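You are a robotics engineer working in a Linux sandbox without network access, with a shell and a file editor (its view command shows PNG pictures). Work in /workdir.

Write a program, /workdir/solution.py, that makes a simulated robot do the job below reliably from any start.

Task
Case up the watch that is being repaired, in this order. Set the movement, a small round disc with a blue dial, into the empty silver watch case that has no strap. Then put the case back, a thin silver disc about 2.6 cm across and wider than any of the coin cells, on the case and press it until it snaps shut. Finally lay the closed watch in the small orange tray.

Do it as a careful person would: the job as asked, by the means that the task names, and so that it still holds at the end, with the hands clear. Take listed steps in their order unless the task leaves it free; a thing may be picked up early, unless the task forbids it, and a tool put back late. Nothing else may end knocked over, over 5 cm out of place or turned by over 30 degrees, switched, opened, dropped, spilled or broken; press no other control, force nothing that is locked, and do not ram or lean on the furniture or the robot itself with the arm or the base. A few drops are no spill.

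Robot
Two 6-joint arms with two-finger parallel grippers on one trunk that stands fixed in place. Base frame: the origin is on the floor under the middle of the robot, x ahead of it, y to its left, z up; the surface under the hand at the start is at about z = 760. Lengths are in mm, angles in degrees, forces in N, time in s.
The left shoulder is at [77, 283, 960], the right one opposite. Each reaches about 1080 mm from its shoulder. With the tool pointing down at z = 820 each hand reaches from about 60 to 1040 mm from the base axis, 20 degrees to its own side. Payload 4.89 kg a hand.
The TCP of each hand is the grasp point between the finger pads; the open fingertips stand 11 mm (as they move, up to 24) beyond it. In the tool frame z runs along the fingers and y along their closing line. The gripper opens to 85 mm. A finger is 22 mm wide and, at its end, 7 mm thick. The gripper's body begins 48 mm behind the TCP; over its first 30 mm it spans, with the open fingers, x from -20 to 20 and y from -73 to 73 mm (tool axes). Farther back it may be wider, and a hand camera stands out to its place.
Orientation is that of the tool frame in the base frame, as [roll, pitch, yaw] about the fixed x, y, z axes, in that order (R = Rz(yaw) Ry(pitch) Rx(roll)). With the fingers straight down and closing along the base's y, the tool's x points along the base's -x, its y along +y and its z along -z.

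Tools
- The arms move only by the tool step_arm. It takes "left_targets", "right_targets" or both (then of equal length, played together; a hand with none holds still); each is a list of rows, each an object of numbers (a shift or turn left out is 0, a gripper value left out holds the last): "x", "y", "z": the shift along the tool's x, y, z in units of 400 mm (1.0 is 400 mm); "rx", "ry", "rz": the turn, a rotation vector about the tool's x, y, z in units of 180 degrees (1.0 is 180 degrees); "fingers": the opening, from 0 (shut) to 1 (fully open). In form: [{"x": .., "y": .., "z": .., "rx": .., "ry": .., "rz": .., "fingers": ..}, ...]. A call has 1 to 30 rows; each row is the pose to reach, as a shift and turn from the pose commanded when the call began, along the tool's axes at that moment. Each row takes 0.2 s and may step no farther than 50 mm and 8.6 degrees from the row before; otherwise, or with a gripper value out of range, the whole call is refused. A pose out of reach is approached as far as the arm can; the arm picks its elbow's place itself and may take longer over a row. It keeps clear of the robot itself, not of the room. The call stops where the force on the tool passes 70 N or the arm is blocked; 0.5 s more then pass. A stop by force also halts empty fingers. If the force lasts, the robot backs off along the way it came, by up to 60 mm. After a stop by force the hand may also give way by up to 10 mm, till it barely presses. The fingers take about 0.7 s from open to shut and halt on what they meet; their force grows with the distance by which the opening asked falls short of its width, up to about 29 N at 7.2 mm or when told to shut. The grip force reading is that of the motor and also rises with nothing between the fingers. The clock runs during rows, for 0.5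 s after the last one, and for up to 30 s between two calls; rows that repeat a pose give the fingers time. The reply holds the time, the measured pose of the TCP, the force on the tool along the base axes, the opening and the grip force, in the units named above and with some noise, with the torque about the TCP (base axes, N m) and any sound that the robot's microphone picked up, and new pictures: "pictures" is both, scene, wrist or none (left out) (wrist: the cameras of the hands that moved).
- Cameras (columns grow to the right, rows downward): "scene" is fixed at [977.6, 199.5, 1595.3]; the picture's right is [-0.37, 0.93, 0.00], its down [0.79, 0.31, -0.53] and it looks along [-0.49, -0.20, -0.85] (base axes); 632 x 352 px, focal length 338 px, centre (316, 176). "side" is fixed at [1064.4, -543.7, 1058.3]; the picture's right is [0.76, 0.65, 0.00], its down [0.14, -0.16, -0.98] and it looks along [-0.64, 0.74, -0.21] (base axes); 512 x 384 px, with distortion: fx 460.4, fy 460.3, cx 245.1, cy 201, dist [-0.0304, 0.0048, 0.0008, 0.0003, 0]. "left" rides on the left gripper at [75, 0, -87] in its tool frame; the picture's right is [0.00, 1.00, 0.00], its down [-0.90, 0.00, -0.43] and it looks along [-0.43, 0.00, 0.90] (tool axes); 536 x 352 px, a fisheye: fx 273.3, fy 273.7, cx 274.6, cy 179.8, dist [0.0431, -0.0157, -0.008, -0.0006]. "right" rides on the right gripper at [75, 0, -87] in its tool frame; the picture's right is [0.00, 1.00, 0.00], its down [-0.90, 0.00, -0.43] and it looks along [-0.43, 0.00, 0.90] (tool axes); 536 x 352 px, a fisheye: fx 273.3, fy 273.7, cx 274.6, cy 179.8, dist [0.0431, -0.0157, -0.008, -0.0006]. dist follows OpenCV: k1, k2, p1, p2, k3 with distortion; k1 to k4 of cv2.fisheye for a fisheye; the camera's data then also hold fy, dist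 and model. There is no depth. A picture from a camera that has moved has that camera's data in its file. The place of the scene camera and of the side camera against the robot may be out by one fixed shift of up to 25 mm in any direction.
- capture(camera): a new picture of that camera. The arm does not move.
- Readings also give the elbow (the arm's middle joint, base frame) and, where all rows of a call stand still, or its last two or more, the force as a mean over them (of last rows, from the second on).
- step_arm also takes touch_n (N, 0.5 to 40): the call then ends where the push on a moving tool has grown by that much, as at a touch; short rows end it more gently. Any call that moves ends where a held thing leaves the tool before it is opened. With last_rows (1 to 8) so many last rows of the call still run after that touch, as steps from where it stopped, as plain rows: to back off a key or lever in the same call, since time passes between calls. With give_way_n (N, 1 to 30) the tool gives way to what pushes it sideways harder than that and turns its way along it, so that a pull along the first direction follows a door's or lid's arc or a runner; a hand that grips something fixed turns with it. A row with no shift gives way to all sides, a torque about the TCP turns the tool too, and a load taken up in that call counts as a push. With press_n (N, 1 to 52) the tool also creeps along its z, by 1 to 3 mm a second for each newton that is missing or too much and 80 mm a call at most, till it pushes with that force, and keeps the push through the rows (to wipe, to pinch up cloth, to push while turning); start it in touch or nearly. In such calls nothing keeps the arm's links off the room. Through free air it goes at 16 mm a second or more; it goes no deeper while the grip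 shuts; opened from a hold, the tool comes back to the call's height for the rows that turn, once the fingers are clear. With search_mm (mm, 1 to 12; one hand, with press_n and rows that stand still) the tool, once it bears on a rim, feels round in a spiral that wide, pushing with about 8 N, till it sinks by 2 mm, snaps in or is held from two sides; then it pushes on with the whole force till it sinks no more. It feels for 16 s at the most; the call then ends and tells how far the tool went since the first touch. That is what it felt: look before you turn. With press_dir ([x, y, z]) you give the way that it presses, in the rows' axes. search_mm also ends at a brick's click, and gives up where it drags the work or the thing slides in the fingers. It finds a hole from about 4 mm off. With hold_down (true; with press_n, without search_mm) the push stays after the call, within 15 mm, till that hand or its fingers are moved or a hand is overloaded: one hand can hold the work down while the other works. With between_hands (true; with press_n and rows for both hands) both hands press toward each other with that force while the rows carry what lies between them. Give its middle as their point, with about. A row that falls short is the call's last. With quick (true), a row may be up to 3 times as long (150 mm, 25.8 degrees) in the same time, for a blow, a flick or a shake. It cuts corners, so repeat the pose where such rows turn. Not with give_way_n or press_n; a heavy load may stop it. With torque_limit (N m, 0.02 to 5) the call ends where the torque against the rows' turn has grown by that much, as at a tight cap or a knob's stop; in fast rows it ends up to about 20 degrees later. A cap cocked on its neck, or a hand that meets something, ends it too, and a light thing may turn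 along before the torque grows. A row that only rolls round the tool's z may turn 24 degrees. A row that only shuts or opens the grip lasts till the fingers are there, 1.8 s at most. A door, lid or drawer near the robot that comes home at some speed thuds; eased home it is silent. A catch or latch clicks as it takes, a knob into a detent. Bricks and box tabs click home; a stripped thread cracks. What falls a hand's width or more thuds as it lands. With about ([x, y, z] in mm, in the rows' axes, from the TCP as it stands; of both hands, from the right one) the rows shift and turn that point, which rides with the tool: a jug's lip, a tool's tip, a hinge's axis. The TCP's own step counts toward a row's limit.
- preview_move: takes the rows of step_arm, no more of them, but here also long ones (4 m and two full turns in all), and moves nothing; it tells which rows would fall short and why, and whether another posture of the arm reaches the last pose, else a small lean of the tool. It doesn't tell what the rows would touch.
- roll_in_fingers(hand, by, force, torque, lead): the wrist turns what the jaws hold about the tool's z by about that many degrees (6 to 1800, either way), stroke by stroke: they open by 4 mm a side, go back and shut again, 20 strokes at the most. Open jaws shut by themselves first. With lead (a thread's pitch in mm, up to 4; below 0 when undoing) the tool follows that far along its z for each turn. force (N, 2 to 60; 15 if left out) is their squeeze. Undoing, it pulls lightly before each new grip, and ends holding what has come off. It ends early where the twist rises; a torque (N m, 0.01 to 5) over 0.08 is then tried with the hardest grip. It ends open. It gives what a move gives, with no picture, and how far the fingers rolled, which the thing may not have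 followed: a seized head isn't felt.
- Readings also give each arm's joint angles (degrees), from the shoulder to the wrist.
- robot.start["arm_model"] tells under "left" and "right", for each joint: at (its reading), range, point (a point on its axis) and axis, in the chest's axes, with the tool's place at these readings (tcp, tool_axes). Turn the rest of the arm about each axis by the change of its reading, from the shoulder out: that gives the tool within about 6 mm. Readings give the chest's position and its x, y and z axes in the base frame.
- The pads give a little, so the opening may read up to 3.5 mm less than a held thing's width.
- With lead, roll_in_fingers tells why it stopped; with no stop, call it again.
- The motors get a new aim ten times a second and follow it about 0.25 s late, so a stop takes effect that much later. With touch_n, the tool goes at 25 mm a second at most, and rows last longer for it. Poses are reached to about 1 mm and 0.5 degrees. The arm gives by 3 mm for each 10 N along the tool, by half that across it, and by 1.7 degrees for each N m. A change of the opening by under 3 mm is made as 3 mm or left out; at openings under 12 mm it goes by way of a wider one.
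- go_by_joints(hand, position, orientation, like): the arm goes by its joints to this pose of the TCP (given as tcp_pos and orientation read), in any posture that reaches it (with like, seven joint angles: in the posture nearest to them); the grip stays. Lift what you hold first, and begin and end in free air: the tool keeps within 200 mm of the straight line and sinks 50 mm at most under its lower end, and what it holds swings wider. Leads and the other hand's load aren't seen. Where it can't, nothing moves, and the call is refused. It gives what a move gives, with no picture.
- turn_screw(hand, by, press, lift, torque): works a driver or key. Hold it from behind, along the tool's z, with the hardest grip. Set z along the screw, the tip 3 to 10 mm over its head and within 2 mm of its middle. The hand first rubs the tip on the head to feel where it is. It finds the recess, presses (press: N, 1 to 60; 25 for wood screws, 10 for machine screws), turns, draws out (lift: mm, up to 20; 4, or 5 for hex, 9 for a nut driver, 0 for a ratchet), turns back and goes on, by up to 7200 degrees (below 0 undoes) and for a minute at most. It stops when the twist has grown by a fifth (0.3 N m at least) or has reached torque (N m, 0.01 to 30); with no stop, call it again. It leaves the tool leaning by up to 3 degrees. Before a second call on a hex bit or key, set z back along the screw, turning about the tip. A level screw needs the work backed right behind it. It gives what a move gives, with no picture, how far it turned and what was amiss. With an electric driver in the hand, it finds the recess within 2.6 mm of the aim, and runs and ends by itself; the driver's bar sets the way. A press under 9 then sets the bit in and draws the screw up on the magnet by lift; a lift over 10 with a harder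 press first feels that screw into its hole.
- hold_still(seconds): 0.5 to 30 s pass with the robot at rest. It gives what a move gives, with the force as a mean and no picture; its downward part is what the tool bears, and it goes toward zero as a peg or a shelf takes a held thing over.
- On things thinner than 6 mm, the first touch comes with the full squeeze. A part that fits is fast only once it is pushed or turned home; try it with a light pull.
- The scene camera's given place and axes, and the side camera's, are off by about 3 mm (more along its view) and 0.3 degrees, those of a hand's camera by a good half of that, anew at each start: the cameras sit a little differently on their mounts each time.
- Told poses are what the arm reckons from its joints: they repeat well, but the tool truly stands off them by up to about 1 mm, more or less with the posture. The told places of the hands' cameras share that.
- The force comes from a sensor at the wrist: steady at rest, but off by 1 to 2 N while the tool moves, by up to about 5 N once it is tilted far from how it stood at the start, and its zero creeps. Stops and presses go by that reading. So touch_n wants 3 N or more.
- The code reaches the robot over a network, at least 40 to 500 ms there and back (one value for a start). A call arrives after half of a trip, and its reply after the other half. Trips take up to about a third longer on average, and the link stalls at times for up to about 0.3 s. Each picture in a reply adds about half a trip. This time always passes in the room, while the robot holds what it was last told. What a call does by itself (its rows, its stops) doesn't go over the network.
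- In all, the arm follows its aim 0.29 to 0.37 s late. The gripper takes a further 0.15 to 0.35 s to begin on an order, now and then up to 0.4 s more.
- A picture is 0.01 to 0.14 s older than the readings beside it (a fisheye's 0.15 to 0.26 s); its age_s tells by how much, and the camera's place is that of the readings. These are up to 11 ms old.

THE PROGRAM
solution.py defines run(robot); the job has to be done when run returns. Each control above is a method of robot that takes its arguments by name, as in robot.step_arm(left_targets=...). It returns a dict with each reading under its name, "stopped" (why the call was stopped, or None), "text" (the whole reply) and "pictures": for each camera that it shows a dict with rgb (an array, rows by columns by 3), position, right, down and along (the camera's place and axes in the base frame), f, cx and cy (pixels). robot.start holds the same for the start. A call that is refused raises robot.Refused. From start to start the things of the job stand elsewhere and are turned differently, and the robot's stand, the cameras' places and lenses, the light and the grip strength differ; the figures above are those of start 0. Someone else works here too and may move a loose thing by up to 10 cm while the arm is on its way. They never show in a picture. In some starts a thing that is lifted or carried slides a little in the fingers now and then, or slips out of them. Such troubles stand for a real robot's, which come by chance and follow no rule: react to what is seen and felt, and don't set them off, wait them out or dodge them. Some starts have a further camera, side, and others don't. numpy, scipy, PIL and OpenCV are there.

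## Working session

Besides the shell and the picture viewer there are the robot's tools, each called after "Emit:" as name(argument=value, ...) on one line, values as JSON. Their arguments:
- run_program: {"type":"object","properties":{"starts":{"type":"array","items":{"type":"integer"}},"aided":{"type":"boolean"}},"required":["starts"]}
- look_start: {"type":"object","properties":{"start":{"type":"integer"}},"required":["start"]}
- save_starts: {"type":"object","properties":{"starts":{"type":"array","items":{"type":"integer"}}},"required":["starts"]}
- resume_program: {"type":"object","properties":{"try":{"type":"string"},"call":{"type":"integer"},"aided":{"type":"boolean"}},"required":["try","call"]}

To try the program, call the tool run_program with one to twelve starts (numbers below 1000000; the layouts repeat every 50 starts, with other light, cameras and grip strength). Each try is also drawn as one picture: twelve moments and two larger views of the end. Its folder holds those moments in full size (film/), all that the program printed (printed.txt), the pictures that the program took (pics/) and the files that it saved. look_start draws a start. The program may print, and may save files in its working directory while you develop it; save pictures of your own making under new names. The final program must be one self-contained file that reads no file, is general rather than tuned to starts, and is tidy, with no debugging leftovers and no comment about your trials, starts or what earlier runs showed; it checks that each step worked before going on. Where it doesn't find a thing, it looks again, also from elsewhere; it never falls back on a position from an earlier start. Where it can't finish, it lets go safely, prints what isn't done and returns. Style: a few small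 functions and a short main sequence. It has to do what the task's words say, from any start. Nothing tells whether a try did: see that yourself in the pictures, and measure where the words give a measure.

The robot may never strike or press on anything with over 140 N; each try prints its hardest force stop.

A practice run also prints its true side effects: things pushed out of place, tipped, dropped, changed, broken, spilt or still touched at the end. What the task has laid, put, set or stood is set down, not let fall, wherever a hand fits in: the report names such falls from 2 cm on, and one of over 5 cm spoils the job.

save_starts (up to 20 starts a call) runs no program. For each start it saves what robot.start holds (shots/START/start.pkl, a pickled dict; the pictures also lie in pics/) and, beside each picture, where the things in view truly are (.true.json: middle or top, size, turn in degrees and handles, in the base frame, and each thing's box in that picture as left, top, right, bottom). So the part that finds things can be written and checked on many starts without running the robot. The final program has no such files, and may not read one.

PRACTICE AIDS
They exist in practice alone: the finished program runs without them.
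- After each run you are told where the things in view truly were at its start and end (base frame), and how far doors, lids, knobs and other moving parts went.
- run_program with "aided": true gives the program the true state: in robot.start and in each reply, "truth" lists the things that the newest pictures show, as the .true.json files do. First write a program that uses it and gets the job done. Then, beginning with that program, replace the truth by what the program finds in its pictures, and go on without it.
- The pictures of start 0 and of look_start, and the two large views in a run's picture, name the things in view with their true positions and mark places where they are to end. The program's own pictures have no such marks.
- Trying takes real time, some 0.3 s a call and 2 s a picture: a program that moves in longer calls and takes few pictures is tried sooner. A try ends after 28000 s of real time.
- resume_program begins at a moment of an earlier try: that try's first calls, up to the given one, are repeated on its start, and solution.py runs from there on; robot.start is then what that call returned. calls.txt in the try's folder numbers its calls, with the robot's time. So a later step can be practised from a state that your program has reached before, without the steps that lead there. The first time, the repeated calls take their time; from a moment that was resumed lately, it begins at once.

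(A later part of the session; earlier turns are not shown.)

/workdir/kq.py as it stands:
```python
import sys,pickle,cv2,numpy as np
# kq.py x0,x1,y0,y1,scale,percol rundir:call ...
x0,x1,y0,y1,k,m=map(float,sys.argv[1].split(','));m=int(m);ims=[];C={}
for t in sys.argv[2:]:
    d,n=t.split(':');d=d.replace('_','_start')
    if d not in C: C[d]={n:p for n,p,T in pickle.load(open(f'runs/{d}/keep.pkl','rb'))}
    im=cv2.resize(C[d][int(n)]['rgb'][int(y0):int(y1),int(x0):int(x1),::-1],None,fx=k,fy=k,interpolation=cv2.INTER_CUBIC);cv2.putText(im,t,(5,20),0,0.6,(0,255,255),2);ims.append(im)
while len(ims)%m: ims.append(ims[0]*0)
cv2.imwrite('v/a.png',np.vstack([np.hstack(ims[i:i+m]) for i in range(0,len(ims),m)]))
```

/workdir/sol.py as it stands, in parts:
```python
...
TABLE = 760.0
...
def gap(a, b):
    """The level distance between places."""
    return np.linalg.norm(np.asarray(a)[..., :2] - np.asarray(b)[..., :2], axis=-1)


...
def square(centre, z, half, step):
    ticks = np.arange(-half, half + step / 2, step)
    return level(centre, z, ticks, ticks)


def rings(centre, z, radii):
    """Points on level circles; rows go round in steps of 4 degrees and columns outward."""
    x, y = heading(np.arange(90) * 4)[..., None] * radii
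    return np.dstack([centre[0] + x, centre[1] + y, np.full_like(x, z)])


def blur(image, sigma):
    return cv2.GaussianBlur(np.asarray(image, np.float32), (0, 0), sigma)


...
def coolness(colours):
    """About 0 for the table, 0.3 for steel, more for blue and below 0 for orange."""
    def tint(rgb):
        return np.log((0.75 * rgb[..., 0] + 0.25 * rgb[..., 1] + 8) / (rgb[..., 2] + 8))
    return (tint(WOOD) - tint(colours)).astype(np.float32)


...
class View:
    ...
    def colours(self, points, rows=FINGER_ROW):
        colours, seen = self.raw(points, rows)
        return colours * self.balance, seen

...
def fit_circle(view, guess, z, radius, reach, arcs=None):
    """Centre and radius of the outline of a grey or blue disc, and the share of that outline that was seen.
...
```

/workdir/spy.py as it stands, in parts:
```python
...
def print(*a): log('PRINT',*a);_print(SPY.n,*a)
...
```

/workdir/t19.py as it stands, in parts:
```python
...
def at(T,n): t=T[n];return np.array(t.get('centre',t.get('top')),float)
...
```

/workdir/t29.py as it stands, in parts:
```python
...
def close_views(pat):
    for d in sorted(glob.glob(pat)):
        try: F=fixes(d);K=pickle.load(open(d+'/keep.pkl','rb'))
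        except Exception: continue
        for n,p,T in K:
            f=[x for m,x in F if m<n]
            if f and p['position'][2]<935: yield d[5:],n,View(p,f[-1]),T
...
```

```bash
cd /workdir; sed -n 296,596p sol.py
```

```text
    found = []
    for z in part.heights:
        centre, radius, share = fit_circle(view, guess, z, part.radius, reach)
        middle = np.median(coolness(view.colours(square(centre, z, 5, 0.5))[0]))
        coloured = part in (EMPTY_CASE, WATCH) or part.coolness[0] < middle < part.coolness[1]
        if share > 0.45 and abs(radius - part.radius) < 0.6 and coloured:
            found.append((abs(radius - part.radius) + 0.03 * abs(z - part.heights[0]) - share, *centre, z))
    return np.array(min(found)[1:]) if found else None


def rim_middle(view, guess):
    """The middle of a case's rim. Reflections can mislead, so it has to lie close to the guess."""
    centre, _, _ = fit_circle(view, guess, EMPTY_CASE.heights[0], EMPTY_CASE.radius, 1)
    return np.r_[centre, guess[2]] if gap(centre, guess) < 1 else guess


def lug_axis(view, centre):
    """The direction in which a case's two pairs of lugs point."""
    def contrast(yaw):
        colours, _ = view.colours(level(centre, TABLE + 4, np.r_[-17.5:-14:0.5, 14.5:18:0.5],
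                                        [-10.5, -7.5, -6.5, -3.5, 3.5, 6.5, 7.5, 10.5], yaw))
        return coolness(colours).mean(0) @ [-1, 1, 1, -1, -1, 1, 1, -1]
    return max(range(-90, 90, 2), key=contrast)


def tray_shapes(plane, colours):
    """Middles of the orange patches shaped like the tray, with the direction of their short sides, the best first."""
    cool = blur(coolness(colours), 1.5)
    found = []
    for limit in (-0.2, -0.35, -0.55):
        for cells in cv2.findContours(np.uint8(cool < limit), cv2.RETR_EXTERNAL, cv2.CHAIN_APPROX_NONE)[0]:
            outline = np.float32(plane[cells[:, 0, 1], cells[:, 0, 0], :2])
            centre, sides, yaw = cv2.minAreaRect(outline)
            misfit = np.abs(np.sort(sides) - TRAY_SIDES).max()
            if misfit < 9 and cv2.contourArea(outline) > 0.84 * np.prod(sides):
                found.append((misfit, centre, yaw + 90 * (sides[0] > sides[1])))
    return [(np.array(centre), yaw) for _, centre, yaw in sorted(found)]


def tray_outlines(guess, *views):
    """The tray shapes round the guess; what the first view does not show is taken from the next."""
    plane = square(guess, TRAY.heights[0], 90, 1)
    colours = WOOD
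    for view in views[::-1]:
        shown, seen = view.colours(plane)
        colours = np.where(seen[..., None], shown, colours)
    return tray_shapes(plane, colours)


def clutter(view, centre, part, yaw):
    """How much lies where the open fingers would come down beside the part, be it as fine as a watch hand."""
    plane = square(centre, TABLE, 40, 0.5)
    colours, seen = view.colours(plane)
    pale = blur(coolness(colours) * colours.mean(-1) / WOOD.mean(), 1) > 0.1
    litter = (pale | (shrunk(strangeness(colours) > 0.2, 7) > 0)) & seen & (gap(plane, centre) > part.radius + 3)
    along, across = np.abs((plane[litter] - centre)[:, :2] @ heading([yaw, yaw + 90])).T
    clearance = np.hypot(np.maximum(along - 11, 0), np.maximum(across - part.opening / 2 - 7, 0))
    return np.sqrt(np.exp(-clearance / 1.5).sum())


def held_offset(view, hand):
    """Where the held disc sits beside the TCP. If it has slid up or down in the fingers, its size tells how far."""
    z = hand.place[2] - hand.hang
    centre, radius, _ = fit_circle(view, hand.place, z, hand.load.radius, 7, arcs=hand.yaw)
    if abs(radius / hand.load.held - 1) > 0.021:
        centre = view.eye[:2] + (centre - view.eye[:2]) * hand.load.held / radius
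    return centre - hand.place[:2]


def tray_holds_watch(tray):
    colours, _ = tray.view.colours(level(tray.centre, TABLE + 9, np.arange(-24, 25), np.arange(-29, 30), tray.axis))
    return np.sum(coolness(colours) > 0) > 350


# The robot

class Hand:
    """One arm with its camera. The tool points down; at yaw 0 it closes along y."""

    def __init__(self, robot, side, bench):
        self.robot, self.side, self.bench, self.reply = robot, side, bench, robot.start
        self.sign = 1 if side == 'left' else -1
        self.base = np.array([60.0, 420.0 * self.sign])
        self.fix = np.zeros(6)
        self.load = None
        self.hang = 0

    def read(self, name):
        return self.reply[f'{self.side}_{name}']

    @property
    def place(self):
        return np.array(self.read('tcp_pos'), float)

    @property
    def yaw(self):
        return self.read('orientation')[2] % 360 - 180

    @property
    def to_tool(self):
        return Rotation.from_euler('xyz', self.read('orientation'), degrees=True).inv()

    def shortfall(self, places):
        """How far the places lie outside the region in which the upright hand can work; below 0 inside it."""
        own, other = gap(places, self.base), gap(places, self.base * [1, -1])
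        return np.max([own - REACH, NEAR - own, APART - other], axis=0)

    def within_reach(self, place):
        """The nearest point at that height that the upright hand can get to."""
        limit = np.hypot(np.sqrt(812 ** 2 - (place[2] - 718) ** 2) + 100, 127)
        distance = gap(place, self.base)
        return np.r_[self.base + (place[:2] - self.base) * np.clip(distance, NEAR, limit) / distance, place[2]]

    def ceiling(self, places):
        """The greatest heights that the upright hand can get to over the places."""
        stretch = np.sqrt(np.maximum(gap(places, self.base) ** 2 - 127 ** 2, 0)) - 100
        under_other_arm = TABLE + 50 + 2.2 * (gap(places, self.base * [1, -1]) - APART)
        return np.minimum(718 + np.sqrt(np.maximum(813 ** 2 - stretch ** 2, 0)), under_other_arm)

    def listen(self, reply):
        """Keeps track of whether the back was last heard to snap shut or to pop open."""
        for line in reply['text'].splitlines():
            for sound in ('snap', 'pop'):
                if line.startswith('heard') and sound in line:
                    self.bench.last_sound = sound
        return reply

    def call(self, rows, **options):
        self.reply = self.listen(self.robot.step_arm(**{f'{self.side}_targets': rows}, **options))
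        stopped = self.reply['stopped']
        if self.load and ('left the tool' in str(stopped) or self.read('width') < 2 * self.load.radius - 3.3):
            lost, self.load = self.load, None
            self.bench.sights[lost.name] = Sight(self.place)
            self.grip(lost.opening)
            raise Trouble(f'the {lost.name} slipped out of the fingers')
        if stopped and not options:
            raise Trouble(f'the {self.side} hand was stopped: {stopped}')
        return stopped

    def step(self, path, **options):
        """One call; each row of the path is a shift in the base frame and a turn, from where the hand is."""
        path = np.array(path, float)
        rows = np.c_[self.to_tool.apply(path[:, :3]) / 400, -path[:, 3] / 180]
        return self.call([dict(zip(('x', 'y', 'z', 'rz'), row)) for row in rows], **options)

    def lean(self, angle):
        """Leans the fingers outward by the angle; 0 sets them upright."""
        turn = self.to_tool * Rotation.from_euler('xyz', [180, angle, 180 + self.yaw], degrees=True)
        self.call([dict(zip(('rx', 'ry', 'rz'), row)) for row in np.linspace(0, turn.as_rotvec() / np.pi, 6)[1:]])

    def grip(self, opening):
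        self.call([dict(fingers=opening / 85)])
        return self.read('width')

    def follow(self, poses, pace, rest=0, **options):
        """Goes through poses (x, y, z, yaw) by so many mm a row; returns why it was stopped, if it was."""
        poses = np.vstack([np.r_[self.place, self.yaw], poses])
        legs = np.diff(poses, axis=0)
        rows = np.r_[0, np.cumsum(np.maximum(np.linalg.norm(legs[:, :3], axis=1) / pace, np.abs(legs[:, 3]) / 7.5))]
        count = max(np.ceil(rows[-1]), 1)
        path = np.column_stack([np.interp(np.arange(1, count + rest + 1) * rows[-1] / count, rows, values)
                                for values in poses.T])
        for first in range(0, len(path), 30):
            stopped = self.step(path[first:first + 30] - np.r_[self.place, self.yaw], **options)
            if stopped:
                return stopped

    def go(self, place, pace, rest=0, **options):
        return self.follow([np.r_[place, self.yaw]], pace, rest, **options)

    def rise(self, z, pace=45):
        z = min(z, self.ceiling(self.place))
        for _ in range(3):
            if self.place[2] < z - 2:
                self.go([*self.place[:2], z], pace)

    def fly(self, place, yaw):
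        """Goes over the things on the bench toward the place. A load is kept as low as they allow."""
        lowest = self.bench.safe_height([*place[:2], yaw])
        goal = self.within_reach([*place[:2], lowest if self.load else max(place[2], lowest)])
        poses = self.bench.route(self, np.r_[goal[:2], yaw])
        safe = np.array([self.bench.safe_height(pose) for pose in poses])
        if self.load:
            heights = ndimage.grey_dilation(safe, structure=[-24, -12, 0, 0, 0, -12, -24], mode='nearest')
        else:
            heights = np.full_like(safe, max(*safe, goal[2], self.place[2], TABLE + 190 * (len(poses) > 12)))
        heights = np.minimum(heights, self.ceiling(poses))
        if np.all(heights > safe - 1):
            pace = 20 if self.load else 45
            self.rise(heights[0], pace)
            self.follow(np.insert(poses, 2, heights, axis=1), pace)
            goal[2] = max(goal[2], safe[-1])
            if self.place[2] > goal[2] + 3 and self.go(goal, 45, touch_n=6):
                raise Trouble(f'something is in the way of the {self.side} hand')

    def hover(self, spot, yaw):
        self.fly([*spot[:2], TABLE + 45], yaw)
        if gap(self.place, spot) > 4:
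            raise Trouble(f'the {self.side} hand cannot get there')

    def touch(self, spot, start, lowest):
        """Feels straight down between two heights of the fingertips; returns their height at the touch."""
        if not self.go([*spot[:2], start + TIP], 5, touch_n=4):
            self.go([*spot[:2], start + TIP], 5, rest=1)
            if not self.go([*spot[:2], lowest + TIP], 0.5, touch_n=3):
                raise Trouble('the fingers found nothing under them')
        return self.place[2] + 0.3 * max(self.read('force')[2], 0) - TIP

    def settle(self, place):
        """Comes down on the place again and again until the joints' stickiness leaves little error."""
        self.go(place + 3 * UP, 10)
        self.go(place, 1, rest=2)
        for attempt in range(15):
            error = place - self.place
            if np.linalg.norm(error * [1, 1, 0.6]) < 0.25 + 0.02 * attempt:
                break
            self.step([[*(0.6 * error + lift * UP), 0] for lift in (3, 3, 2, 1, 0, 0, 0)])

    def release(self):
        self.load = None
        self.grip(self.read('width') + 4.5)
        self.go(self.place + 12 * UP, 3)

    def picture(self):
        self.step(np.zeros((3, 4)))
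        return View(self.listen(self.robot.capture(camera=self.side))['pictures'][self.side], self.fix)

    def look(self, place, yaw, past=0):
        """A picture from the place, or from so far past it that the camera is more nearly above it."""
        self.fly([*(place[:2] + past * heading(yaw)), place[2]], yaw)
        return self.picture()

    def sweep(self, xs, y, z):
        """Pictures along a zigzag."""
        return [self.look([x, y + 35 * self.sign * (i % 2), z], 0) for i, x in enumerate(xs)]

    def calibrate(self):
        """Corrects the camera's told place from pictures of bare table."""
        spot = np.r_[self.bench.clear_spot() + [45, 0], TABLE]
        poses = (([0, 0, 70], 0), ([0, 0, 70], -60), ([0, 0, 70], 60), ([-50, 0, 70], 0), ([0, 50, 70], 0),
                 ([-30, 30, 45], 0), ([-20, 0, 140], 0))
        self.fix = fit_camera([self.look(spot + shift, yaw).picture for shift, yaw in poses])


class Bench:
    """What is known of the table: where the parts were last seen, and what stands in the hands' way."""

    def __init__(self, robot):
        self.hands = [Hand(robot, side, self) for side in ('right', 'left')]
        self.hand = self.hands[1]
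        self.obstacles = np.zeros((0, 3))
        self.sights = {}
        self.views = []
        self.surveys = 0
        self.last_sound = None

    def switch_to(self, hand):
        if hand is not self.hand:
            self.hand.fly([730, 440 * self.hand.sign, TRAVEL + 40], 0)
            self.hand = hand

    def use(self, hand):
        """Makes the hand the working one, calibrated and with the other one out of its way."""
        self.switch_to(hand)
        if not hand.fix.any():
            hand.calibrate()
        return hand

    def survey(self):
        """Both hands picture their halves of the bench, each time along other lines."""
        for hand in self.hands:
            hand.rise(TRAVEL)
            hand.grip(MOVEMENT.opening)
        sweeps = []
        for hand in sorted(self.hands, key=lambda hand: hand is self.hand):
            self.switch_to(hand)
            sweeps.append(hand.sweep(range(860, 250, -50), hand.sign * (160, 90, 260)[self.surveys % 3], TRAVEL))
        self.surveys += 1
        self.views = sum(sweeps, [])
        self.obstacles = np.vstack([self.obstacles, find_obstacles(sweeps), low_things(self.views)])

    def where(self, part):
        """Where the part was last seen, else where the survey shows it."""
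        while part.name not in self.sights:
            found = candidates(self.views, part, part.likeness)
            if found:
                self.sights[part.name] = Sight(found[0])
            elif self.surveys < 3:
                self.survey()
            else:
                raise Trouble(f'the {part.name} is nowhere to be seen')
        return self.sights[part.name].centre[:2]

    def guesses(self, part):
        """Where the part should be, then what looks like it nearby, then anywhere on the bench."""
        last = self.where(part)
        yield last
        views = self.hand.sweep(np.unique(np.maximum(last[0] + np.arange(-90, 200, 65), 260)), last[1], TABLE + 150)
        yield from [place for place in candidates(views, part, 0.4) if gap(place, last) < 140][:2]
        if not self.hand.load and self.surveys < 6:
            self.survey()
```

```bash
cd /workdir; grep -E '^(21[0-9]|22[0-9]|24[0-9]|25[0-9]|26[0-9]) ' runs/044_start10/log.txt | cut -c1-220; echo; grep -E '^(21[0-9]) ' runs/044_start13/log.txt | cut -c1-220;  echo; grep -E '^(20[0-9]) ' runs/044_start26/log.txt | cut -c1-220; cat t29.py
```

```text
213 settle [-0.07  0.28  0.2 ]
215 put_on_case [-179.9, -0.1, -145.0]
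219 fit_circle   z765.5 R13.7 -> [317.06 130.35] r14.18 sh0.78
219 fit_circle   z772.0 R13.7 -> [315.9  129.58] r13.60 sh0.83
219 recognise watch case [315.9  129.58 772.  ] [h case [316.0, 132.0, 763.0] y-143.0 t0]
219 lies_right False [h case [316.0, 132.0, 763.0] y-143.0 t0] [vement [316.0, 131.0, 765.0] y133.0 t9] [e back [316.0, 132.0, 769.0] y57.0 t0]
247 gather case back
251 fit_circle   z765.5 R13.7 -> [316.76 129.06] r14.25 sh0.84
251 fit_circle   z772.0 R13.7 -> [315.66 128.36] r13.69 sh0.79
251 recognise watch case [315.66 128.36 772.  ] [h case [316.0, 131.0, 763.0] y-144.0 t0]
251 lies_right False [h case [316.0, 131.0, 763.0] y-144.0 t0] [vement [316.0, 131.0, 765.0] y132.0 t8] [e back [316.0, 131.0, 769.0] y56.0 t0]
251 PRINT Trouble: the case back does not lie right on the case.
256 fit_circle   z770.5 R13.15 -> [315.79 127.97] r13.71 sh0.70
256 fit_circle   z761.0 R13.15 -> [316.49 131.23] r12.81 sh0.47
256 recognise case back [315.79 127.97 770.5 ] [e back [316.0, 131.0, 769.0] y56.0 t0]
260 fit_circle   z770.5 R13.15 -> [315.84 127.93] r13.58 sh0.72
260 fit_circle   z761.0 R13.15 -> [316.19 131.42] r13.03 sh0.56
260 recognise case back [315.84 127.93 770.5 ] [e back [316.0, 131.0, 769.0] y56.0 t0]
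260 inspect_disc left case back guess [316.77 131.03] axis,yaw (38, np.int64(45)) hand [343.8 156.4 814.2] [179.8, 0.1, -135.0]
264 fit_circle   z765.5 R13.7 -> [316.75 129.16] r14.13 sh0.73
264 fit_circle   z772.0 R13.7 -> [315.8  128.42] r13.67 sh0.71
264 recognise watch case [315.8  128.42 772.  ] [h case [316.0, 131.0, 763.0] y-144.0 t0]
264 lies_right False [h case [316.0, 131.0, 763.0] y-144.0 t0] [vement [316.0, 131.0, 765.0] y132.0 t8] [e back [316.0, 131.0, 769.0] y56.0 t0]

211 put_on_case [179.8, -0.1, -100.0]
215 fit_circle   z765.5 R13.7 -> [ 295.21 -102.8 ] r13.63 sh0.87
215 fit_circle   z772.0 R13.7 -> [ 294.98 -104.07] r13.13 sh0.88
215 recognise watch case [ 295.21 -102.8   765.5 ] [h case [296.0, -104.0, 763.0] y-98.0 t0]
215 lies_right False [h case [296.0, -104.0, 763.0] y-98.0 t0] [vement [296.0, -104.0, 765.0] y16.0 t7] [e back [296.0, -105.0, 769.0] y96.0 t0]

202 fit_circle   z765.5 R13.7 -> [340.59 214.25] r13.99 sh0.81
202 fit_circle   z772.0 R13.7 -> [339.39 213.18] r13.35 sh0.82
202 recognise watch case [340.59 214.25 765.5 ] [h case [341.0, 214.0, 763.0] y45.0 t0]
202 lies_right False [h case [341.0, 214.0, 763.0] y45.0 t0] [vement [341.0, 214.0, 765.0] y134.0 t6] [e back [341.0, 214.0, 769.0] y67.0 t0]
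from t19 import *
import re
def fixes(d):
    out=[]
    for l in open(d+'/log.txt'):
        if 'fit_camera' in l: out.append((int(l.split()[0]),np.array(re.findall(r'-?\d+\.\d*',l.split('[')[1]),float)))
    return out
def close_views(pat):
    for d in sorted(glob.glob(pat)):
        try: F=fixes(d);K=pickle.load(open(d+'/keep.pkl','rb'))
        except Exception: continue
        for n,p,T in K:
            f=[x for m,x in F if m<n]
            if f and p['position'][2]<935: yield d[5:],n,View(p,f[-1]),T
if __name__=='__main__':
  last={}
  for d,n,v,T in close_views('runs/0[23][34]_*'):
    if 'watch case' not in T: continue
    c=at(T,'watch case');m=at(T,'watch movement') if 'watch movement' in T else c+99;b=at(T,'case back') if 'case back' in T else c+99
    if gap(v.eye,c)>60 or gap(b,c)<20: continue
    o,r,s=fit_circle(v,c,765.5,13.5,4)
    if gap(m,c)>3: last[d]=o;continue
    di,rd,sd=fit_circle(v,c,766,10.6,4);e=last.get(d,o)
    print(d,n,f'z{v.eye[2]:.0f} outline-empty {o-e} r{r:.2f} s{s:.2f} | dial-empty {di-e} r{rd:.2f} s{sd:.2f} | {gap(o,e):.2f} {gap(di,e):.2f}')
```

```bash
cd /workdir; python3 kq.py 195,355,20,200,2.5,3 044_10:219 044_10:251 044_10:264 044_13:215 044_26:202 044_10:260; grep -E 'lies_right' runs/0[234]*/log.txt | grep -E 'e back' | cut -c1-220 | tail -70
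```

```text
runs/033_start1/log.txt:177 lies_right True [h case [473.0, 267.0, 763.0] y105.0 t0] [vement [473.0, 267.0, 765.0] y45.0 t8] [e back [365.0, 220.0, 771.0] y90.0 t0]
runs/033_start1/log.txt:216 lies_right True [h case [473.0, 266.0, 763.0] y104.0 t0] [vement [473.0, 266.0, 765.0] y50.0 t6] [e back [474.0, 266.0, 769.0] y112.0 t0]
runs/033_start26/log.txt:166 lies_right True [h case [341.0, 214.0, 763.0] y45.0 t0] [vement [341.0, 214.0, 765.0] y160.0 t7] [e back [365.0, 170.0, 771.0] y90.0 t0]
runs/033_start26/log.txt:207 lies_right True [h case [341.0, 214.0, 763.0] y45.0 t0] [vement [342.0, 214.0, 765.0] y160.0 t7] [e back [341.0, 214.0, 769.0] y54.0 t0]
runs/034_start10/log.txt:159 lies_right True [h case [316.0, 132.0, 763.0] y-143.0 t0] [vement [316.0, 132.0, 765.0] y153.0 t7] [e back [365.0, 270.0, 771.0] y90.0 t0]
runs/034_start10/log.txt:197 lies_right True [h case [316.0, 132.0, 763.0] y-143.0 t0] [vement [316.0, 132.0, 765.0] y153.0 t0] [e back [316.0, 132.0, 769.0] y75.0 t0]
runs/034_start13/log.txt:200 lies_right True [h case [298.0, -105.0, 763.0] y-99.0 t0] [vement [298.0, -105.0, 765.0] y25.0 t7] [e back [365.0, 120.0, 771.0] y90.0 t0]
runs/034_start13/log.txt:249 lies_right True [h case [298.0, -105.0, 763.0] y-100.0 t0] [vement [298.0, -105.0, 765.0] y29.0 t0] [e back [298.0, -105.0, 769.0] y90.0 t0]
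runs/034_start20/log.txt:225 lies_right True [h case [304.0, -28.0, 763.0] y145.0 t0] [vement [303.0, -28.0, 765.0] y14.0 t8] [e back [365.0, 220.0, 771.0] y90.0 t0]
runs/034_start35/log.txt:281 lies_right False [h case [361.0, 28.0, 763.0] y85.0 t0] [vement [361.0, 27.0, 765.0] y-140.0 t9] [e back [415.0, 270.0, 771.0] y90.0 t0]
runs/034_start35/log.txt:314 lies_right False [h case [361.0, 28.0, 763.0] y85.0 t0] [vement [361.0, 27.0, 765.0] y-140.0 t9] [e back [415.0, 270.0, 771.0] y90.0 t0]
runs/034_start35/log.txt:327 lies_right True [h case [361.0, 28.0, 763.0] y85.0 t0] [vement [361.0, 27.0, 765.0] y-140.0 t9] [e back [415.0, 270.0, 771.0] y90.0 t0]
runs/034_start35/log.txt:365 lies_right True [h case [361.0, 28.0, 763.0] y85.0 t0] [vement [361.0, 28.0, 765.0] y-140.0 t9] [e back [361.0, 28.0, 769.0] y90.0 t0]
runs/039_start10/log.txt:161 lies_right True [h case [316.0, 132.0, 763.0] y-143.0 t0] [vement [315.0, 133.0, 765.0] y-176.0 t9] [e back [365.0, 270.0, 771.0] y90.0 t0]
runs/039_start11/log.txt:162 lies_right True [h case [325.0, 81.0, 763.0] y143.0 t0] [vement [324.0, 81.0, 765.0] y98.0 t8] [e back [415.0, 220.0, 771.0] y90.0 t0]
runs/039_start11/log.txt:205 lies_right True [h case [325.0, 81.0, 763.0] y143.0 t0] [vement [325.0, 81.0, 765.0] y98.0 t9] [e back [325.0, 81.0, 769.0] y91.0 t0]
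runs/039_start17/log.txt:199 lies_right True [h case [418.0, -108.0, 763.0] y104.0 t0] [vement [418.0, -108.0, 765.0] y-94.0 t7] [e back [415.0, 170.0, 771.0] y90.0 t0]
runs/039_start17/log.txt:238 lies_right True [h case [418.0, -109.0, 763.0] y104.0 t0] [vement [418.0, -109.0, 765.0] y-93.0 t7] [e back [418.0, -109.0, 769.0] y84.0 t0]
runs/039_start20/log.txt:182 lies_right True [h case [350.0, -4.0, 763.0] y149.0 t0] [vement [350.0, -4.0, 765.0] y57.0 t8] [e back [365.0, 220.0, 771.0] y90.0 t0]
runs/039_start20/log.txt:225 lies_right True [h case [351.0, -4.0, 763.0] y149.0 t0] [vement [351.0, -4.0, 765.0] y57.0 t8] [e back [351.0, -3.0, 769.0] y134.0 t0]
runs/039_start32/log.txt:157 lies_right True [h case [289.0, 251.0, 763.0] y-43.0 t0] [vement [289.0, 251.0, 765.0] y-19.0 t8] [e back [365.0, 270.0, 771.0] y90.0 t0]
runs/039_start32/log.txt:207 lies_right True [h case [289.0, 251.0, 763.0] y-42.0 t0] [vement [289.0, 251.0, 765.0] y-22.0 t6] [e back [290.0, 251.0, 769.0] y134.0 t0]
runs/039_start37/log.txt:180 lies_right True [h case [266.0, 30.0, 763.0] y45.0 t0] [vement [266.0, 30.0, 765.0] y-179.0 t8] [e back [365.0, 220.0, 771.0] y90.0 t0]
runs/039_start37/log.txt:218 lies_right True [h case [266.0, 30.0, 763.0] y44.0 t0] [vement [266.0, 30.0, 765.0] y179.0 t8] [e back [266.0, 30.0, 769.0] y76.0 t0]
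runs/039_start4/log.txt:184 lies_right True [h case [437.0, 212.0, 763.0] y135.0 t0] [vement [437.0, 212.0, 765.0] y69.0 t7] [e back [365.0, 270.0, 771.0] y90.0 t0]
runs/039_start4/log.txt:227 lies_right True [h case [437.0, 212.0, 763.0] y136.0 t0] [vement [438.0, 212.0, 765.0] y69.0 t7] [e back [437.0, 212.0, 769.0] y92.0 t0]
runs/039_start54/log.txt:156 lies_right True [h case [455.0, 264.0, 763.0] y140.0 t0] [vement [455.0, 265.0, 765.0] y94.0 t9] [e back [365.0, 270.0, 771.0] y90.0 t0]
runs/039_start54/log.txt:198 lies_right True [h case [455.0, 265.0, 763.0] y141.0 t0] [vement [455.0, 265.0, 765.0] y96.0 t8] [e back [455.0, 265.0, 769.0] y98.0 t0]
runs/044_start10/log.txt:177 lies_right True [h case [316.0, 132.0, 763.0] y-143.0 t0] [vement [316.0, 132.0, 765.0] y131.0 t6] [e back [365.0, 270.0, 771.0] y90.0 t0]
runs/044_start10/log.txt:219 lies_right False [h case [316.0, 132.0, 763.0] y-143.0 t0] [vement [316.0, 131.0, 765.0] y133.0 t9] [e back [316.0, 132.0, 769.0] y57.0 t0]
runs/044_start10/log.txt:251 lies_right False [h case [316.0, 131.0, 763.0] y-144.0 t0] [vement [316.0, 131.0, 765.0] y132.0 t8] [e back [316.0, 131.0, 769.0] y56.0 t0]
runs/044_start10/log.txt:264 lies_right False [h case [316.0, 131.0, 763.0] y-144.0 t0] [vement [316.0, 131.0, 765.0] y132.0 t8] [e back [316.0, 131.0, 769.0] y56.0 t0]
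runs/044_start10/log.txt:296 lies_right False [h case [317.0, 132.0, 763.0] y-144.0 t0] [vement [317.0, 132.0, 765.0] y134.0 t8] [e back [317.0, 132.0, 769.0] y57.0 t0]
runs/044_start10/log.txt:309 lies_right False [h case [317.0, 132.0, 763.0] y-144.0 t0] [vement [317.0, 132.0, 765.0] y134.0 t8] [e back [317.0, 132.0, 769.0] y57.0 t0]
runs/044_start10/log.txt:341 lies_right False [h case [316.0, 132.0, 763.0] y-144.0 t0] [vement [316.0, 132.0, 765.0] y135.0 t8] [e back [316.0, 132.0, 769.0] y57.0 t0]
runs/044_start10/log.txt:354 lies_right True [h case [316.0, 132.0, 763.0] y-144.0 t0] [vement [316.0, 132.0, 765.0] y135.0 t8] [e back [316.0, 132.0, 769.0] y57.0 t0]
runs/044_start13/log.txt:173 lies_right True [h case [298.0, -105.0, 763.0] y-99.0 t0] [vement [298.0, -105.0, 765.0] y12.0 t9] [e back [365.0, 120.0, 771.0] y90.0 t0]
runs/044_start13/log.txt:215 lies_right False [h case [296.0, -104.0, 763.0] y-98.0 t0] [vement [296.0, -104.0, 765.0] y16.0 t7] [e back [296.0, -105.0, 769.0] y96.0 t0]
runs/044_start13/log.txt:247 lies_right True [h case [297.0, -104.0, 763.0] y-99.0 t0] [vement [297.0, -104.0, 765.0] y15.0 t7] [e back [297.0, -104.0, 769.0] y93.0 t0]
runs/044_start26/log.txt:161 lies_right True [h case [341.0, 214.0, 763.0] y45.0 t0] [vement [340.0, 214.0, 765.0] y138.0 t8] [e back [365.0, 170.0, 771.0] y90.0 t0]
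runs/044_start26/log.txt:202 lies_right False [h case [341.0, 214.0, 763.0] y45.0 t0] [vement [341.0, 214.0, 765.0] y134.0 t6] [e back [341.0, 214.0, 769.0] y67.0 t0]
runs/044_start26/log.txt:235 lies_right True [h case [339.0, 214.0, 763.0] y47.0 t0] [vement [339.0, 214.0, 765.0] y136.0 t5] [e back [339.0, 215.0, 769.0] y71.0 t0]
runs/044_start35/log.txt:202 lies_right True [h case [361.0, 28.0, 763.0] y85.0 t0] [vement [360.0, 28.0, 765.0] y-95.0 t6] [e back [415.0, 270.0, 771.0] y90.0 t0]
runs/044_start35/log.txt:248 lies_right True [h case [361.0, 28.0, 763.0] y85.0 t0] [vement [361.0, 28.0, 765.0] y-95.0 t8] [e back [361.0, 28.0, 769.0] y112.0 t0]
runs/044_start70/log.txt:164 lies_right True [h case [279.0, 62.0, 763.0] y151.0 t0] [vement [279.0, 62.0, 765.0] y56.0 t8] [e back [365.0, 220.0, 771.0] y90.0 t0]
runs/044_start70/log.txt:207 lies_right True [h case [279.0, 62.0, 763.0] y151.0 t0] [vement [279.0, 62.0, 765.0] y57.0 t8] [e back [279.0, 62.0, 769.0] y115.0 t0]
runs/044_start76/log.txt:160 lies_right True [h case [341.0, 214.0, 763.0] y45.0 t0] [vement [340.0, 214.0, 765.0] y135.0 t0] [e back [365.0, 170.0, 771.0] y90.0 t0]
runs/044_start76/log.txt:198 lies_right True [h case [341.0, 214.0, 763.0] y45.0 t0] [vement [340.0, 214.0, 765.0] y135.0 t0] [e back [341.0, 214.0, 769.0] y67.0 t0]
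```

View /workdir/v/a.png

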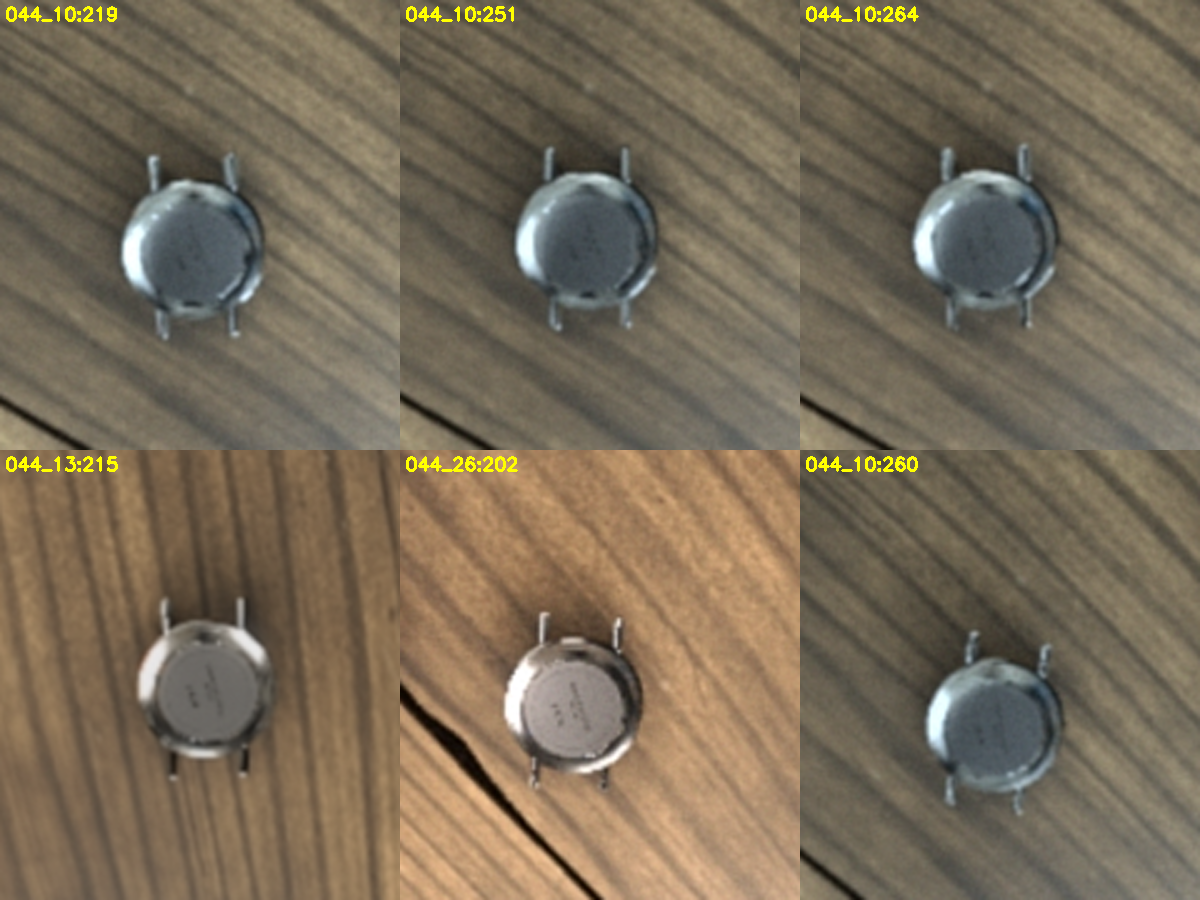

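```bash
cd /workdir; grep -E '^(18[0-9]|19[0-9]|2[0-9][0-9]) ' runs/044_start76/log.txt | grep -v fit_circle | cut -c1-200 | head -60; cat > t34.py <<'E'
from t29 import *
for d,n,v,T in close_views('runs/0[34][0-9]_*'):
    if 'watch case' not in T or 'case back' not in T: continue
    c=at(T,'watch case');b=at(T,'case back')
    if gap(v.eye,c)>60 or gap(b,c)>20: continue
    log=[l for l in open('runs/'+d+'/log.txt') if l.startswith(f'{n} lies_right')]
    if not log: continue
    o,r,s=fit_circle(v,c,767,13.6,4)
    cool=blur(coolness(v.colours(rings(o,TABLE+8,np.arange(3,9,0.5)))[0]),1.5)
    print(d,n,log[0].split()[2],f'off {b[:2]-c[:2]} outline {np.round(o-c[:2],1)} r{r:.2f} s{s:.2f} cool med{np.median(cool):.2f} min{cool.min():.2f} max{cool.max():.2f}')
E
python3 t34.py
```

```text
181 recognise watch case [339.57 213.46 766.  ] [h case [341.0, 214.0, 763.0] y45.0 t0]
185 recognise watch case [339.54 212.95 766.  ] [h case [341.0, 214.0, 763.0] y45.0 t0]
185 inspect_disc left watch case guess [340.19 213.42] axis,yaw (46, np.int64(45)) hand [367.1 242.1 797. ] [179.9, 0.0, -134.8]
190 touch 766.51 at [341.  213.8 790.6] off [0.09 0.17]
192 settle [-0.01 -0.23 -0.01]
194 put_on_case [179.9, 0.0, -135.3]
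198 recognise watch case [340.44 213.63 765.5 ] [h case [341.0, 214.0, 763.0] y45.0 t0]
198 lies_right True [h case [341.0, 214.0, 763.0] y45.0 t0] [vement [340.0, 214.0, 765.0] y135.0 t0] [e back [341.0, 214.0, 769.0] y67.0 t0]
202 recognise watch case [340.64 213.9  765.5 ] [h case [341.0, 214.0, 763.0] y45.0 t0]
206 recognise watch case [340.64 213.88 765.5 ] [h case [341.0, 214.0, 763.0] y45.0 t0]
206 inspect_disc left watch case guess [340.29 213.29] axis,yaw (46, np.int64(45)) hand [369.1 242.3 809.6] [179.9, 0.0, -135.3]
212 touch 769.23 at [340.6 213.6 793.2] off [-0.01 -0.29]
213 step press {'press_n': 20} [-3.6, 1.0, 20.9] [341.1 213.2 792.7]
214 step press {'press_n': 30} [-2.8, 0.7, 29.5] [341.5 213.1 792.6]
215 step press {'press_n': 38} [-4.0, 1.1, 37.7] [342.1 213.2 792.3]
216 step press {'press_n': 45} [-3.6, 0.0, 43.5] [343.  213.1 792.3]
217 step press {'press_n': 52} [-2.8, -1.2, 51.2] [343.5 213.  792.3]
218 step press {'press_n': 52} [-1.6, 0.6, 51.2] [343.4 212.8 792.5]
219 step press {'touch_n': 20} [-1.6, 0.2, 51.3] [343.6 212.7 792.5]
220 step press {'touch_n': 20} [-3.0, 0.9, 54.9] [344.  212.5 792.4]
221 step press {'touch_n': 20} [-2.0, 0.6, 58.4] [344.1 212.5 792.3]
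222 step press {'touch_n': 20} [-3.4, 0.4, 63.2] [344.3 212.5 792.3]
229 touch 769.18 at [341.  214.3 793.3] off [0.39 0.41]
260 gather case back
260 PRINT Trouble: the back did not snap shut.
266 recognise watch case [339.36 213.63 765.5 ] [h case [340.0, 214.0, 763.0] y46.0 t0]
270 recognise watch case [339.47 213.47 765.5 ] [h case [340.0, 214.0, 763.0] y46.0 t0]
270 inspect_disc left watch case guess [340.61 213.89] axis,yaw (48, np.int64(45)) hand [367.4 241.8 809.5] [180.0, 0.1, -134.8]
276 touch 769.36 at [339.7 213.4 793.3] off [ 0.24 -0.06]
277 step press {'press_n': 20} [2.8, -0.7, 6.9] [339.8 213.5 792.8]
278 step press {'press_n': 30} [3.6, -0.7, 8.5] [339.9 213.4 792.8]
279 !! None ['heard: snap'] [340.4, 213.2, 791.8] [727.9, -442.7, 1100.1]
279 step press {'press_n': 38} [-5.0, 1.0, 36.5] [340.4 213.2 791.8]
280 step press {'press_n': 45} [-5.3, 1.0, 44.1] [341.3 212.9 791.5]
287 touch 768.02 at [339.9 213.2 791.9] off [ 0.44 -0.26]
288 candidates orange tray 26 [[424.0, -357.0]]
293 inspect_tray (array([ 423.03, -361.02]), 172.23483276367188, np.int64(0)) [s tray [424.0, -360.0, 763.0] y-94.0 tNone]
293 tray_holds_watch False
298 recognise watch case [339.69 213.57 765.5 ] [h case [340.0, 214.0, 763.0] y46.0 t0]
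033_start1 216 True off [1. 0.] outline [1.3 2.1] r13.81 s0.83 cool med0.41 min0.39 max0.43
033_start26 207 True off [0. 0.] outline [-1.1 -0.6] r13.62 s0.86 cool med0.37 min0.34 max0.38
034_start10 197 True off [0. 0.] outline [ 0.7 -1.9] r13.82 s0.68 cool med0.38 min0.36 max0.40
034_start13 249 True off [0. 0.] outline [-0.1  0.1] r13.84 s0.86 cool med0.38 min0.37 max0.39
034_start35 365 True off [0. 0.] outline [1.3 0.5] r13.56 s0.88 cool med0.41 min0.38 max0.42
039_start11 205 True off [0. 0.] outline [ 0.8 -0.8] r13.75 s0.82 cool med0.37 min0.36 max0.38
039_start17 238 True off [0. 0.] outline [-0.3 -0.5] r13.56 s0.76 cool med0.40 min0.38 max0.42
039_start20 225 True off [0. 1.] outline [-0.   1.1] r13.69 s0.79 cool med0.40 min0.39 max0.43
039_start32 207 True off [1. 0.] outline [-0.7 -0.6] r13.88 s0.79 cool med0.39 min0.38 max0.40
039_start37 218 True off [0. 0.] outline [ 1.4 -0.1] r13.83 s0.83 cool med0.39 min0.36 max0.41
039_start4 227 True off [0. 0.] outline [-0.4  0.1] r13.63 s0.81 cool med0.40 min0.39 max0.42
039_start54 198 True off [0. 0.] outline [0.2 1.8] r13.90 s0.87 cool med0.40 min0.37 max0.43
044_start10 219 False off [0. 0.] outline [ 0.8 -1.8] r14.04 s0.78 cool med0.39 min0.37 max0.41
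044_start10 251 False off [0. 0.] outline [ 0.5 -2.1] r14.12 s0.82 cool med0.39 min0.36 max0.41
044_start10 264 False off [0. 0.] outline [ 0.5 -2. ] r14.03 s0.71 cool med0.39 min0.36 max0.41
044_start10 296 False off [0. 0.] outline [ 0.4 -2.3] r14.09 s0.68 cool med0.39 min0.37 max0.41
044_start10 309 False off [0. 0.] outline [ 0.4 -2.6] r14.08 s0.71 cool med0.38 min0.36 max0.40
044_start10 341 False off [0. 0.] outline [ 0.9 -2.7] r14.00 s0.63 cool med0.39 min0.37 max0.41
044_start10 354 True off [0. 0.] outline [ 0.5 -2.3] r13.79 s0.64 cool med0.39 min0.36 max0.41
044_start13 215 False off [ 0. -1.] outline [-0.8  0.9] r13.48 s0.86 cool med0.38 min0.37 max0.38
044_start13 247 True off [0. 0.] outline [-1.   1.2] r13.61 s0.84 cool med0.38 min0.37 max0.39
044_start26 202 False off [0. 0.] outline [-0.6 -0. ] r13.84 s0.80 cool med0.37 min0.35 max0.38
044_start26 235 True off [0. 1.] outline [-1.2  0.2] r13.72 s0.77 cool med0.37 min0.35 max0.39
044_start35 248 True off [0. 0.] outline [0.9 0.2] r13.42 s0.83 cool med0.40 min0.36 max0.41
044_start70 207 True off [0. 0.] outline [-0.5  0.5] r13.68 s0.88 cool med0.40 min0.38 max0.40
044_start76 198 True off [0. 0.] outline [-0.8 -0.6] r13.71 s0.80 cool med0.41 min0.39 max0.41
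```

```bash
cd /workdir; grep -E 'recognise|fit_camera|touch|settle|in hand' runs/044_start10/log.txt | cut -c1-170 | head -40; cat > t35.py <<'E'
from t29 import *
ims=[]
want=[('044_start10',177),('044_start10',219),('044_start10',251),('044_start10',341),('033_start1',216),('039_start54',198),('044_start13',215),('044_start26',202)]
for d,n,v,T in close_views('runs/0[34][349]_*'):
    if (d,n) not in want: continue
    c=at(T,'watch case')
    o,r,s=fit_circle(v,c,767,13.6,4)
    im=np.clip(v.colours(square(c,767,22,0.1))[0],0,255).astype(np.uint8)[...,::-1].copy()
    p=(o-c[:2]+22)*10
    for a in range(0,360,10): cv2.circle(im,(int(p[1]+10*r*np.sin(np.radians(a))),int(p[0]+10*r*np.cos(np.radians(a)))),1,(0,0,255),-1)
    cv2.drawMarker(im,(220,220),(0,255,0));cv2.putText(im,f'{d} {n}',(5,20),0,0.6,(0,255,255),2);ims.append(im)
cv2.imwrite('v/a.png',np.vstack([np.hstack(ims[i:i+4]) for i in range(0,8,4)]))
E
python3 t35.py
```

```text
111 fit_camera [-0.15  0.11 -0.05  1.74  0.89  0.48]
116 recognise watch case [317.18 130.72 765.5 ] [h case [316.0, 132.0, 763.0] y-143.0 t0]
120 recognise watch case [317.02 130.76 765.5 ] [h case [316.0, 132.0, 763.0] y-143.0 t0]
125 recognise movement None [vement [878.0, 154.0, 762.0] y92.0 t0]
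145 recognise movement [878.79 152.65 763.  ] [vement [878.0, 154.0, 762.0] y92.0 t0]
149 recognise movement [878.47 152.63 763.  ] [vement [878.0, 154.0, 762.0] y92.0 t0]
154 touch 760.28 at [879.2 152.7 784.4] off [0.73 0.07]
160 recognise watch case [316.95 131.11 765.5 ] [h case [316.0, 132.0, 763.0] y-143.0 t0]
164 recognise watch case [316.85 131.07 765.5 ] [h case [316.0, 132.0, 763.0] y-143.0 t0]
164 fit_circle   z774.7 R10.65 -> [346.97 154.49] r10.67 sh1.00 in hand [-0.53 -1.81]
169 touch 766.93 at [317.2 133.7 791.2] off [-0.17  0.81]
171 settle [0.13 0.01 0.07]
177 recognise watch case [316.79 130.9  765.5 ] [h case [316.0, 132.0, 763.0] y-143.0 t0]
177 recognise watch case [317.57 130.62 766.  ] [h case [316.0, 132.0, 763.0] y-143.0 t0]
181 recognise case back [365.61 267.38 770.5 ] [e back [365.0, 270.0, 771.0] y90.0 t0]
185 recognise case back [366.01 267.59 770.5 ] [e back [365.0, 270.0, 771.0] y90.0 t0]
192 touch 759.22 at [365.6 267.7 783.4] off [-0.41  0.11]
199 recognise watch case [317.48 130.6  766.  ] [h case [316.0, 132.0, 763.0] y-143.0 t0]
203 recognise watch case [317.19 130.77 766.  ] [h case [316.0, 132.0, 763.0] y-143.0 t0]
203 fit_circle   z778.8 R13.15 -> [352.4  154.91] r13.33 sh0.67 in hand [1.8  1.31]
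208 touch 767.10 at [314.5 129.8 791.4] off [-0.47  0.08]
213 settle [-0.07  0.28  0.2 ]
219 recognise watch case [315.9  129.58 772.  ] [h case [316.0, 132.0, 763.0] y-143.0 t0]
251 recognise watch case [315.66 128.36 772.  ] [h case [316.0, 131.0, 763.0] y-144.0 t0]
256 recognise case back [315.79 127.97 770.5 ] [e back [316.0, 131.0, 769.0] y56.0 t0]
260 recognise case back [315.84 127.93 770.5 ] [e back [316.0, 131.0, 769.0] y56.0 t0]
264 recognise watch case [315.8  128.42 772.  ] [h case [316.0, 131.0, 763.0] y-144.0 t0]
296 recognise watch case [316.52 129.15 772.  ] [h case [317.0, 132.0, 763.0] y-144.0 t0]
301 recognise case back [316.58 128.61 770.5 ] [e back [317.0, 132.0, 769.0] y57.0 t0]
305 recognise case back [316.28 128.77 770.5 ] [e back [317.0, 132.0, 769.0] y57.0 t0]
309 recognise watch case [316.41 128.84 772.  ] [h case [317.0, 132.0, 763.0] y-144.0 t0]
341 recognise watch case [316.04 128.85 772.  ] [h case [316.0, 132.0, 763.0] y-144.0 t0]
346 recognise case back [315.88 128.4  770.5 ] [e back [316.0, 132.0, 769.0] y57.0 t0]
350 recognise case back [316.21 128.55 770.5 ] [e back [316.0, 132.0, 769.0] y57.0 t0]
354 recognise watch case [316.78 129.88 765.5 ] [h case [316.0, 132.0, 763.0] y-144.0 t0]
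358 recognise watch case [315.75 128.72 772.  ] [h case [316.0, 132.0, 763.0] y-144.0 t0]
362 recognise watch case [315.91 128.95 772.  ] [h case [316.0, 132.0, 763.0] y-144.0 t0]
368 touch 769.41 at [315.4 129.2 793.5] off [-0.51  0.25]
380 touch 768.40 at [316.8 128.4 792.4] off [ 0.89 -0.55]
390 recognise watch case [316.17 128.08 772.  ] [h case [317.0, 131.0, 763.0] y-144.0 t0]
```

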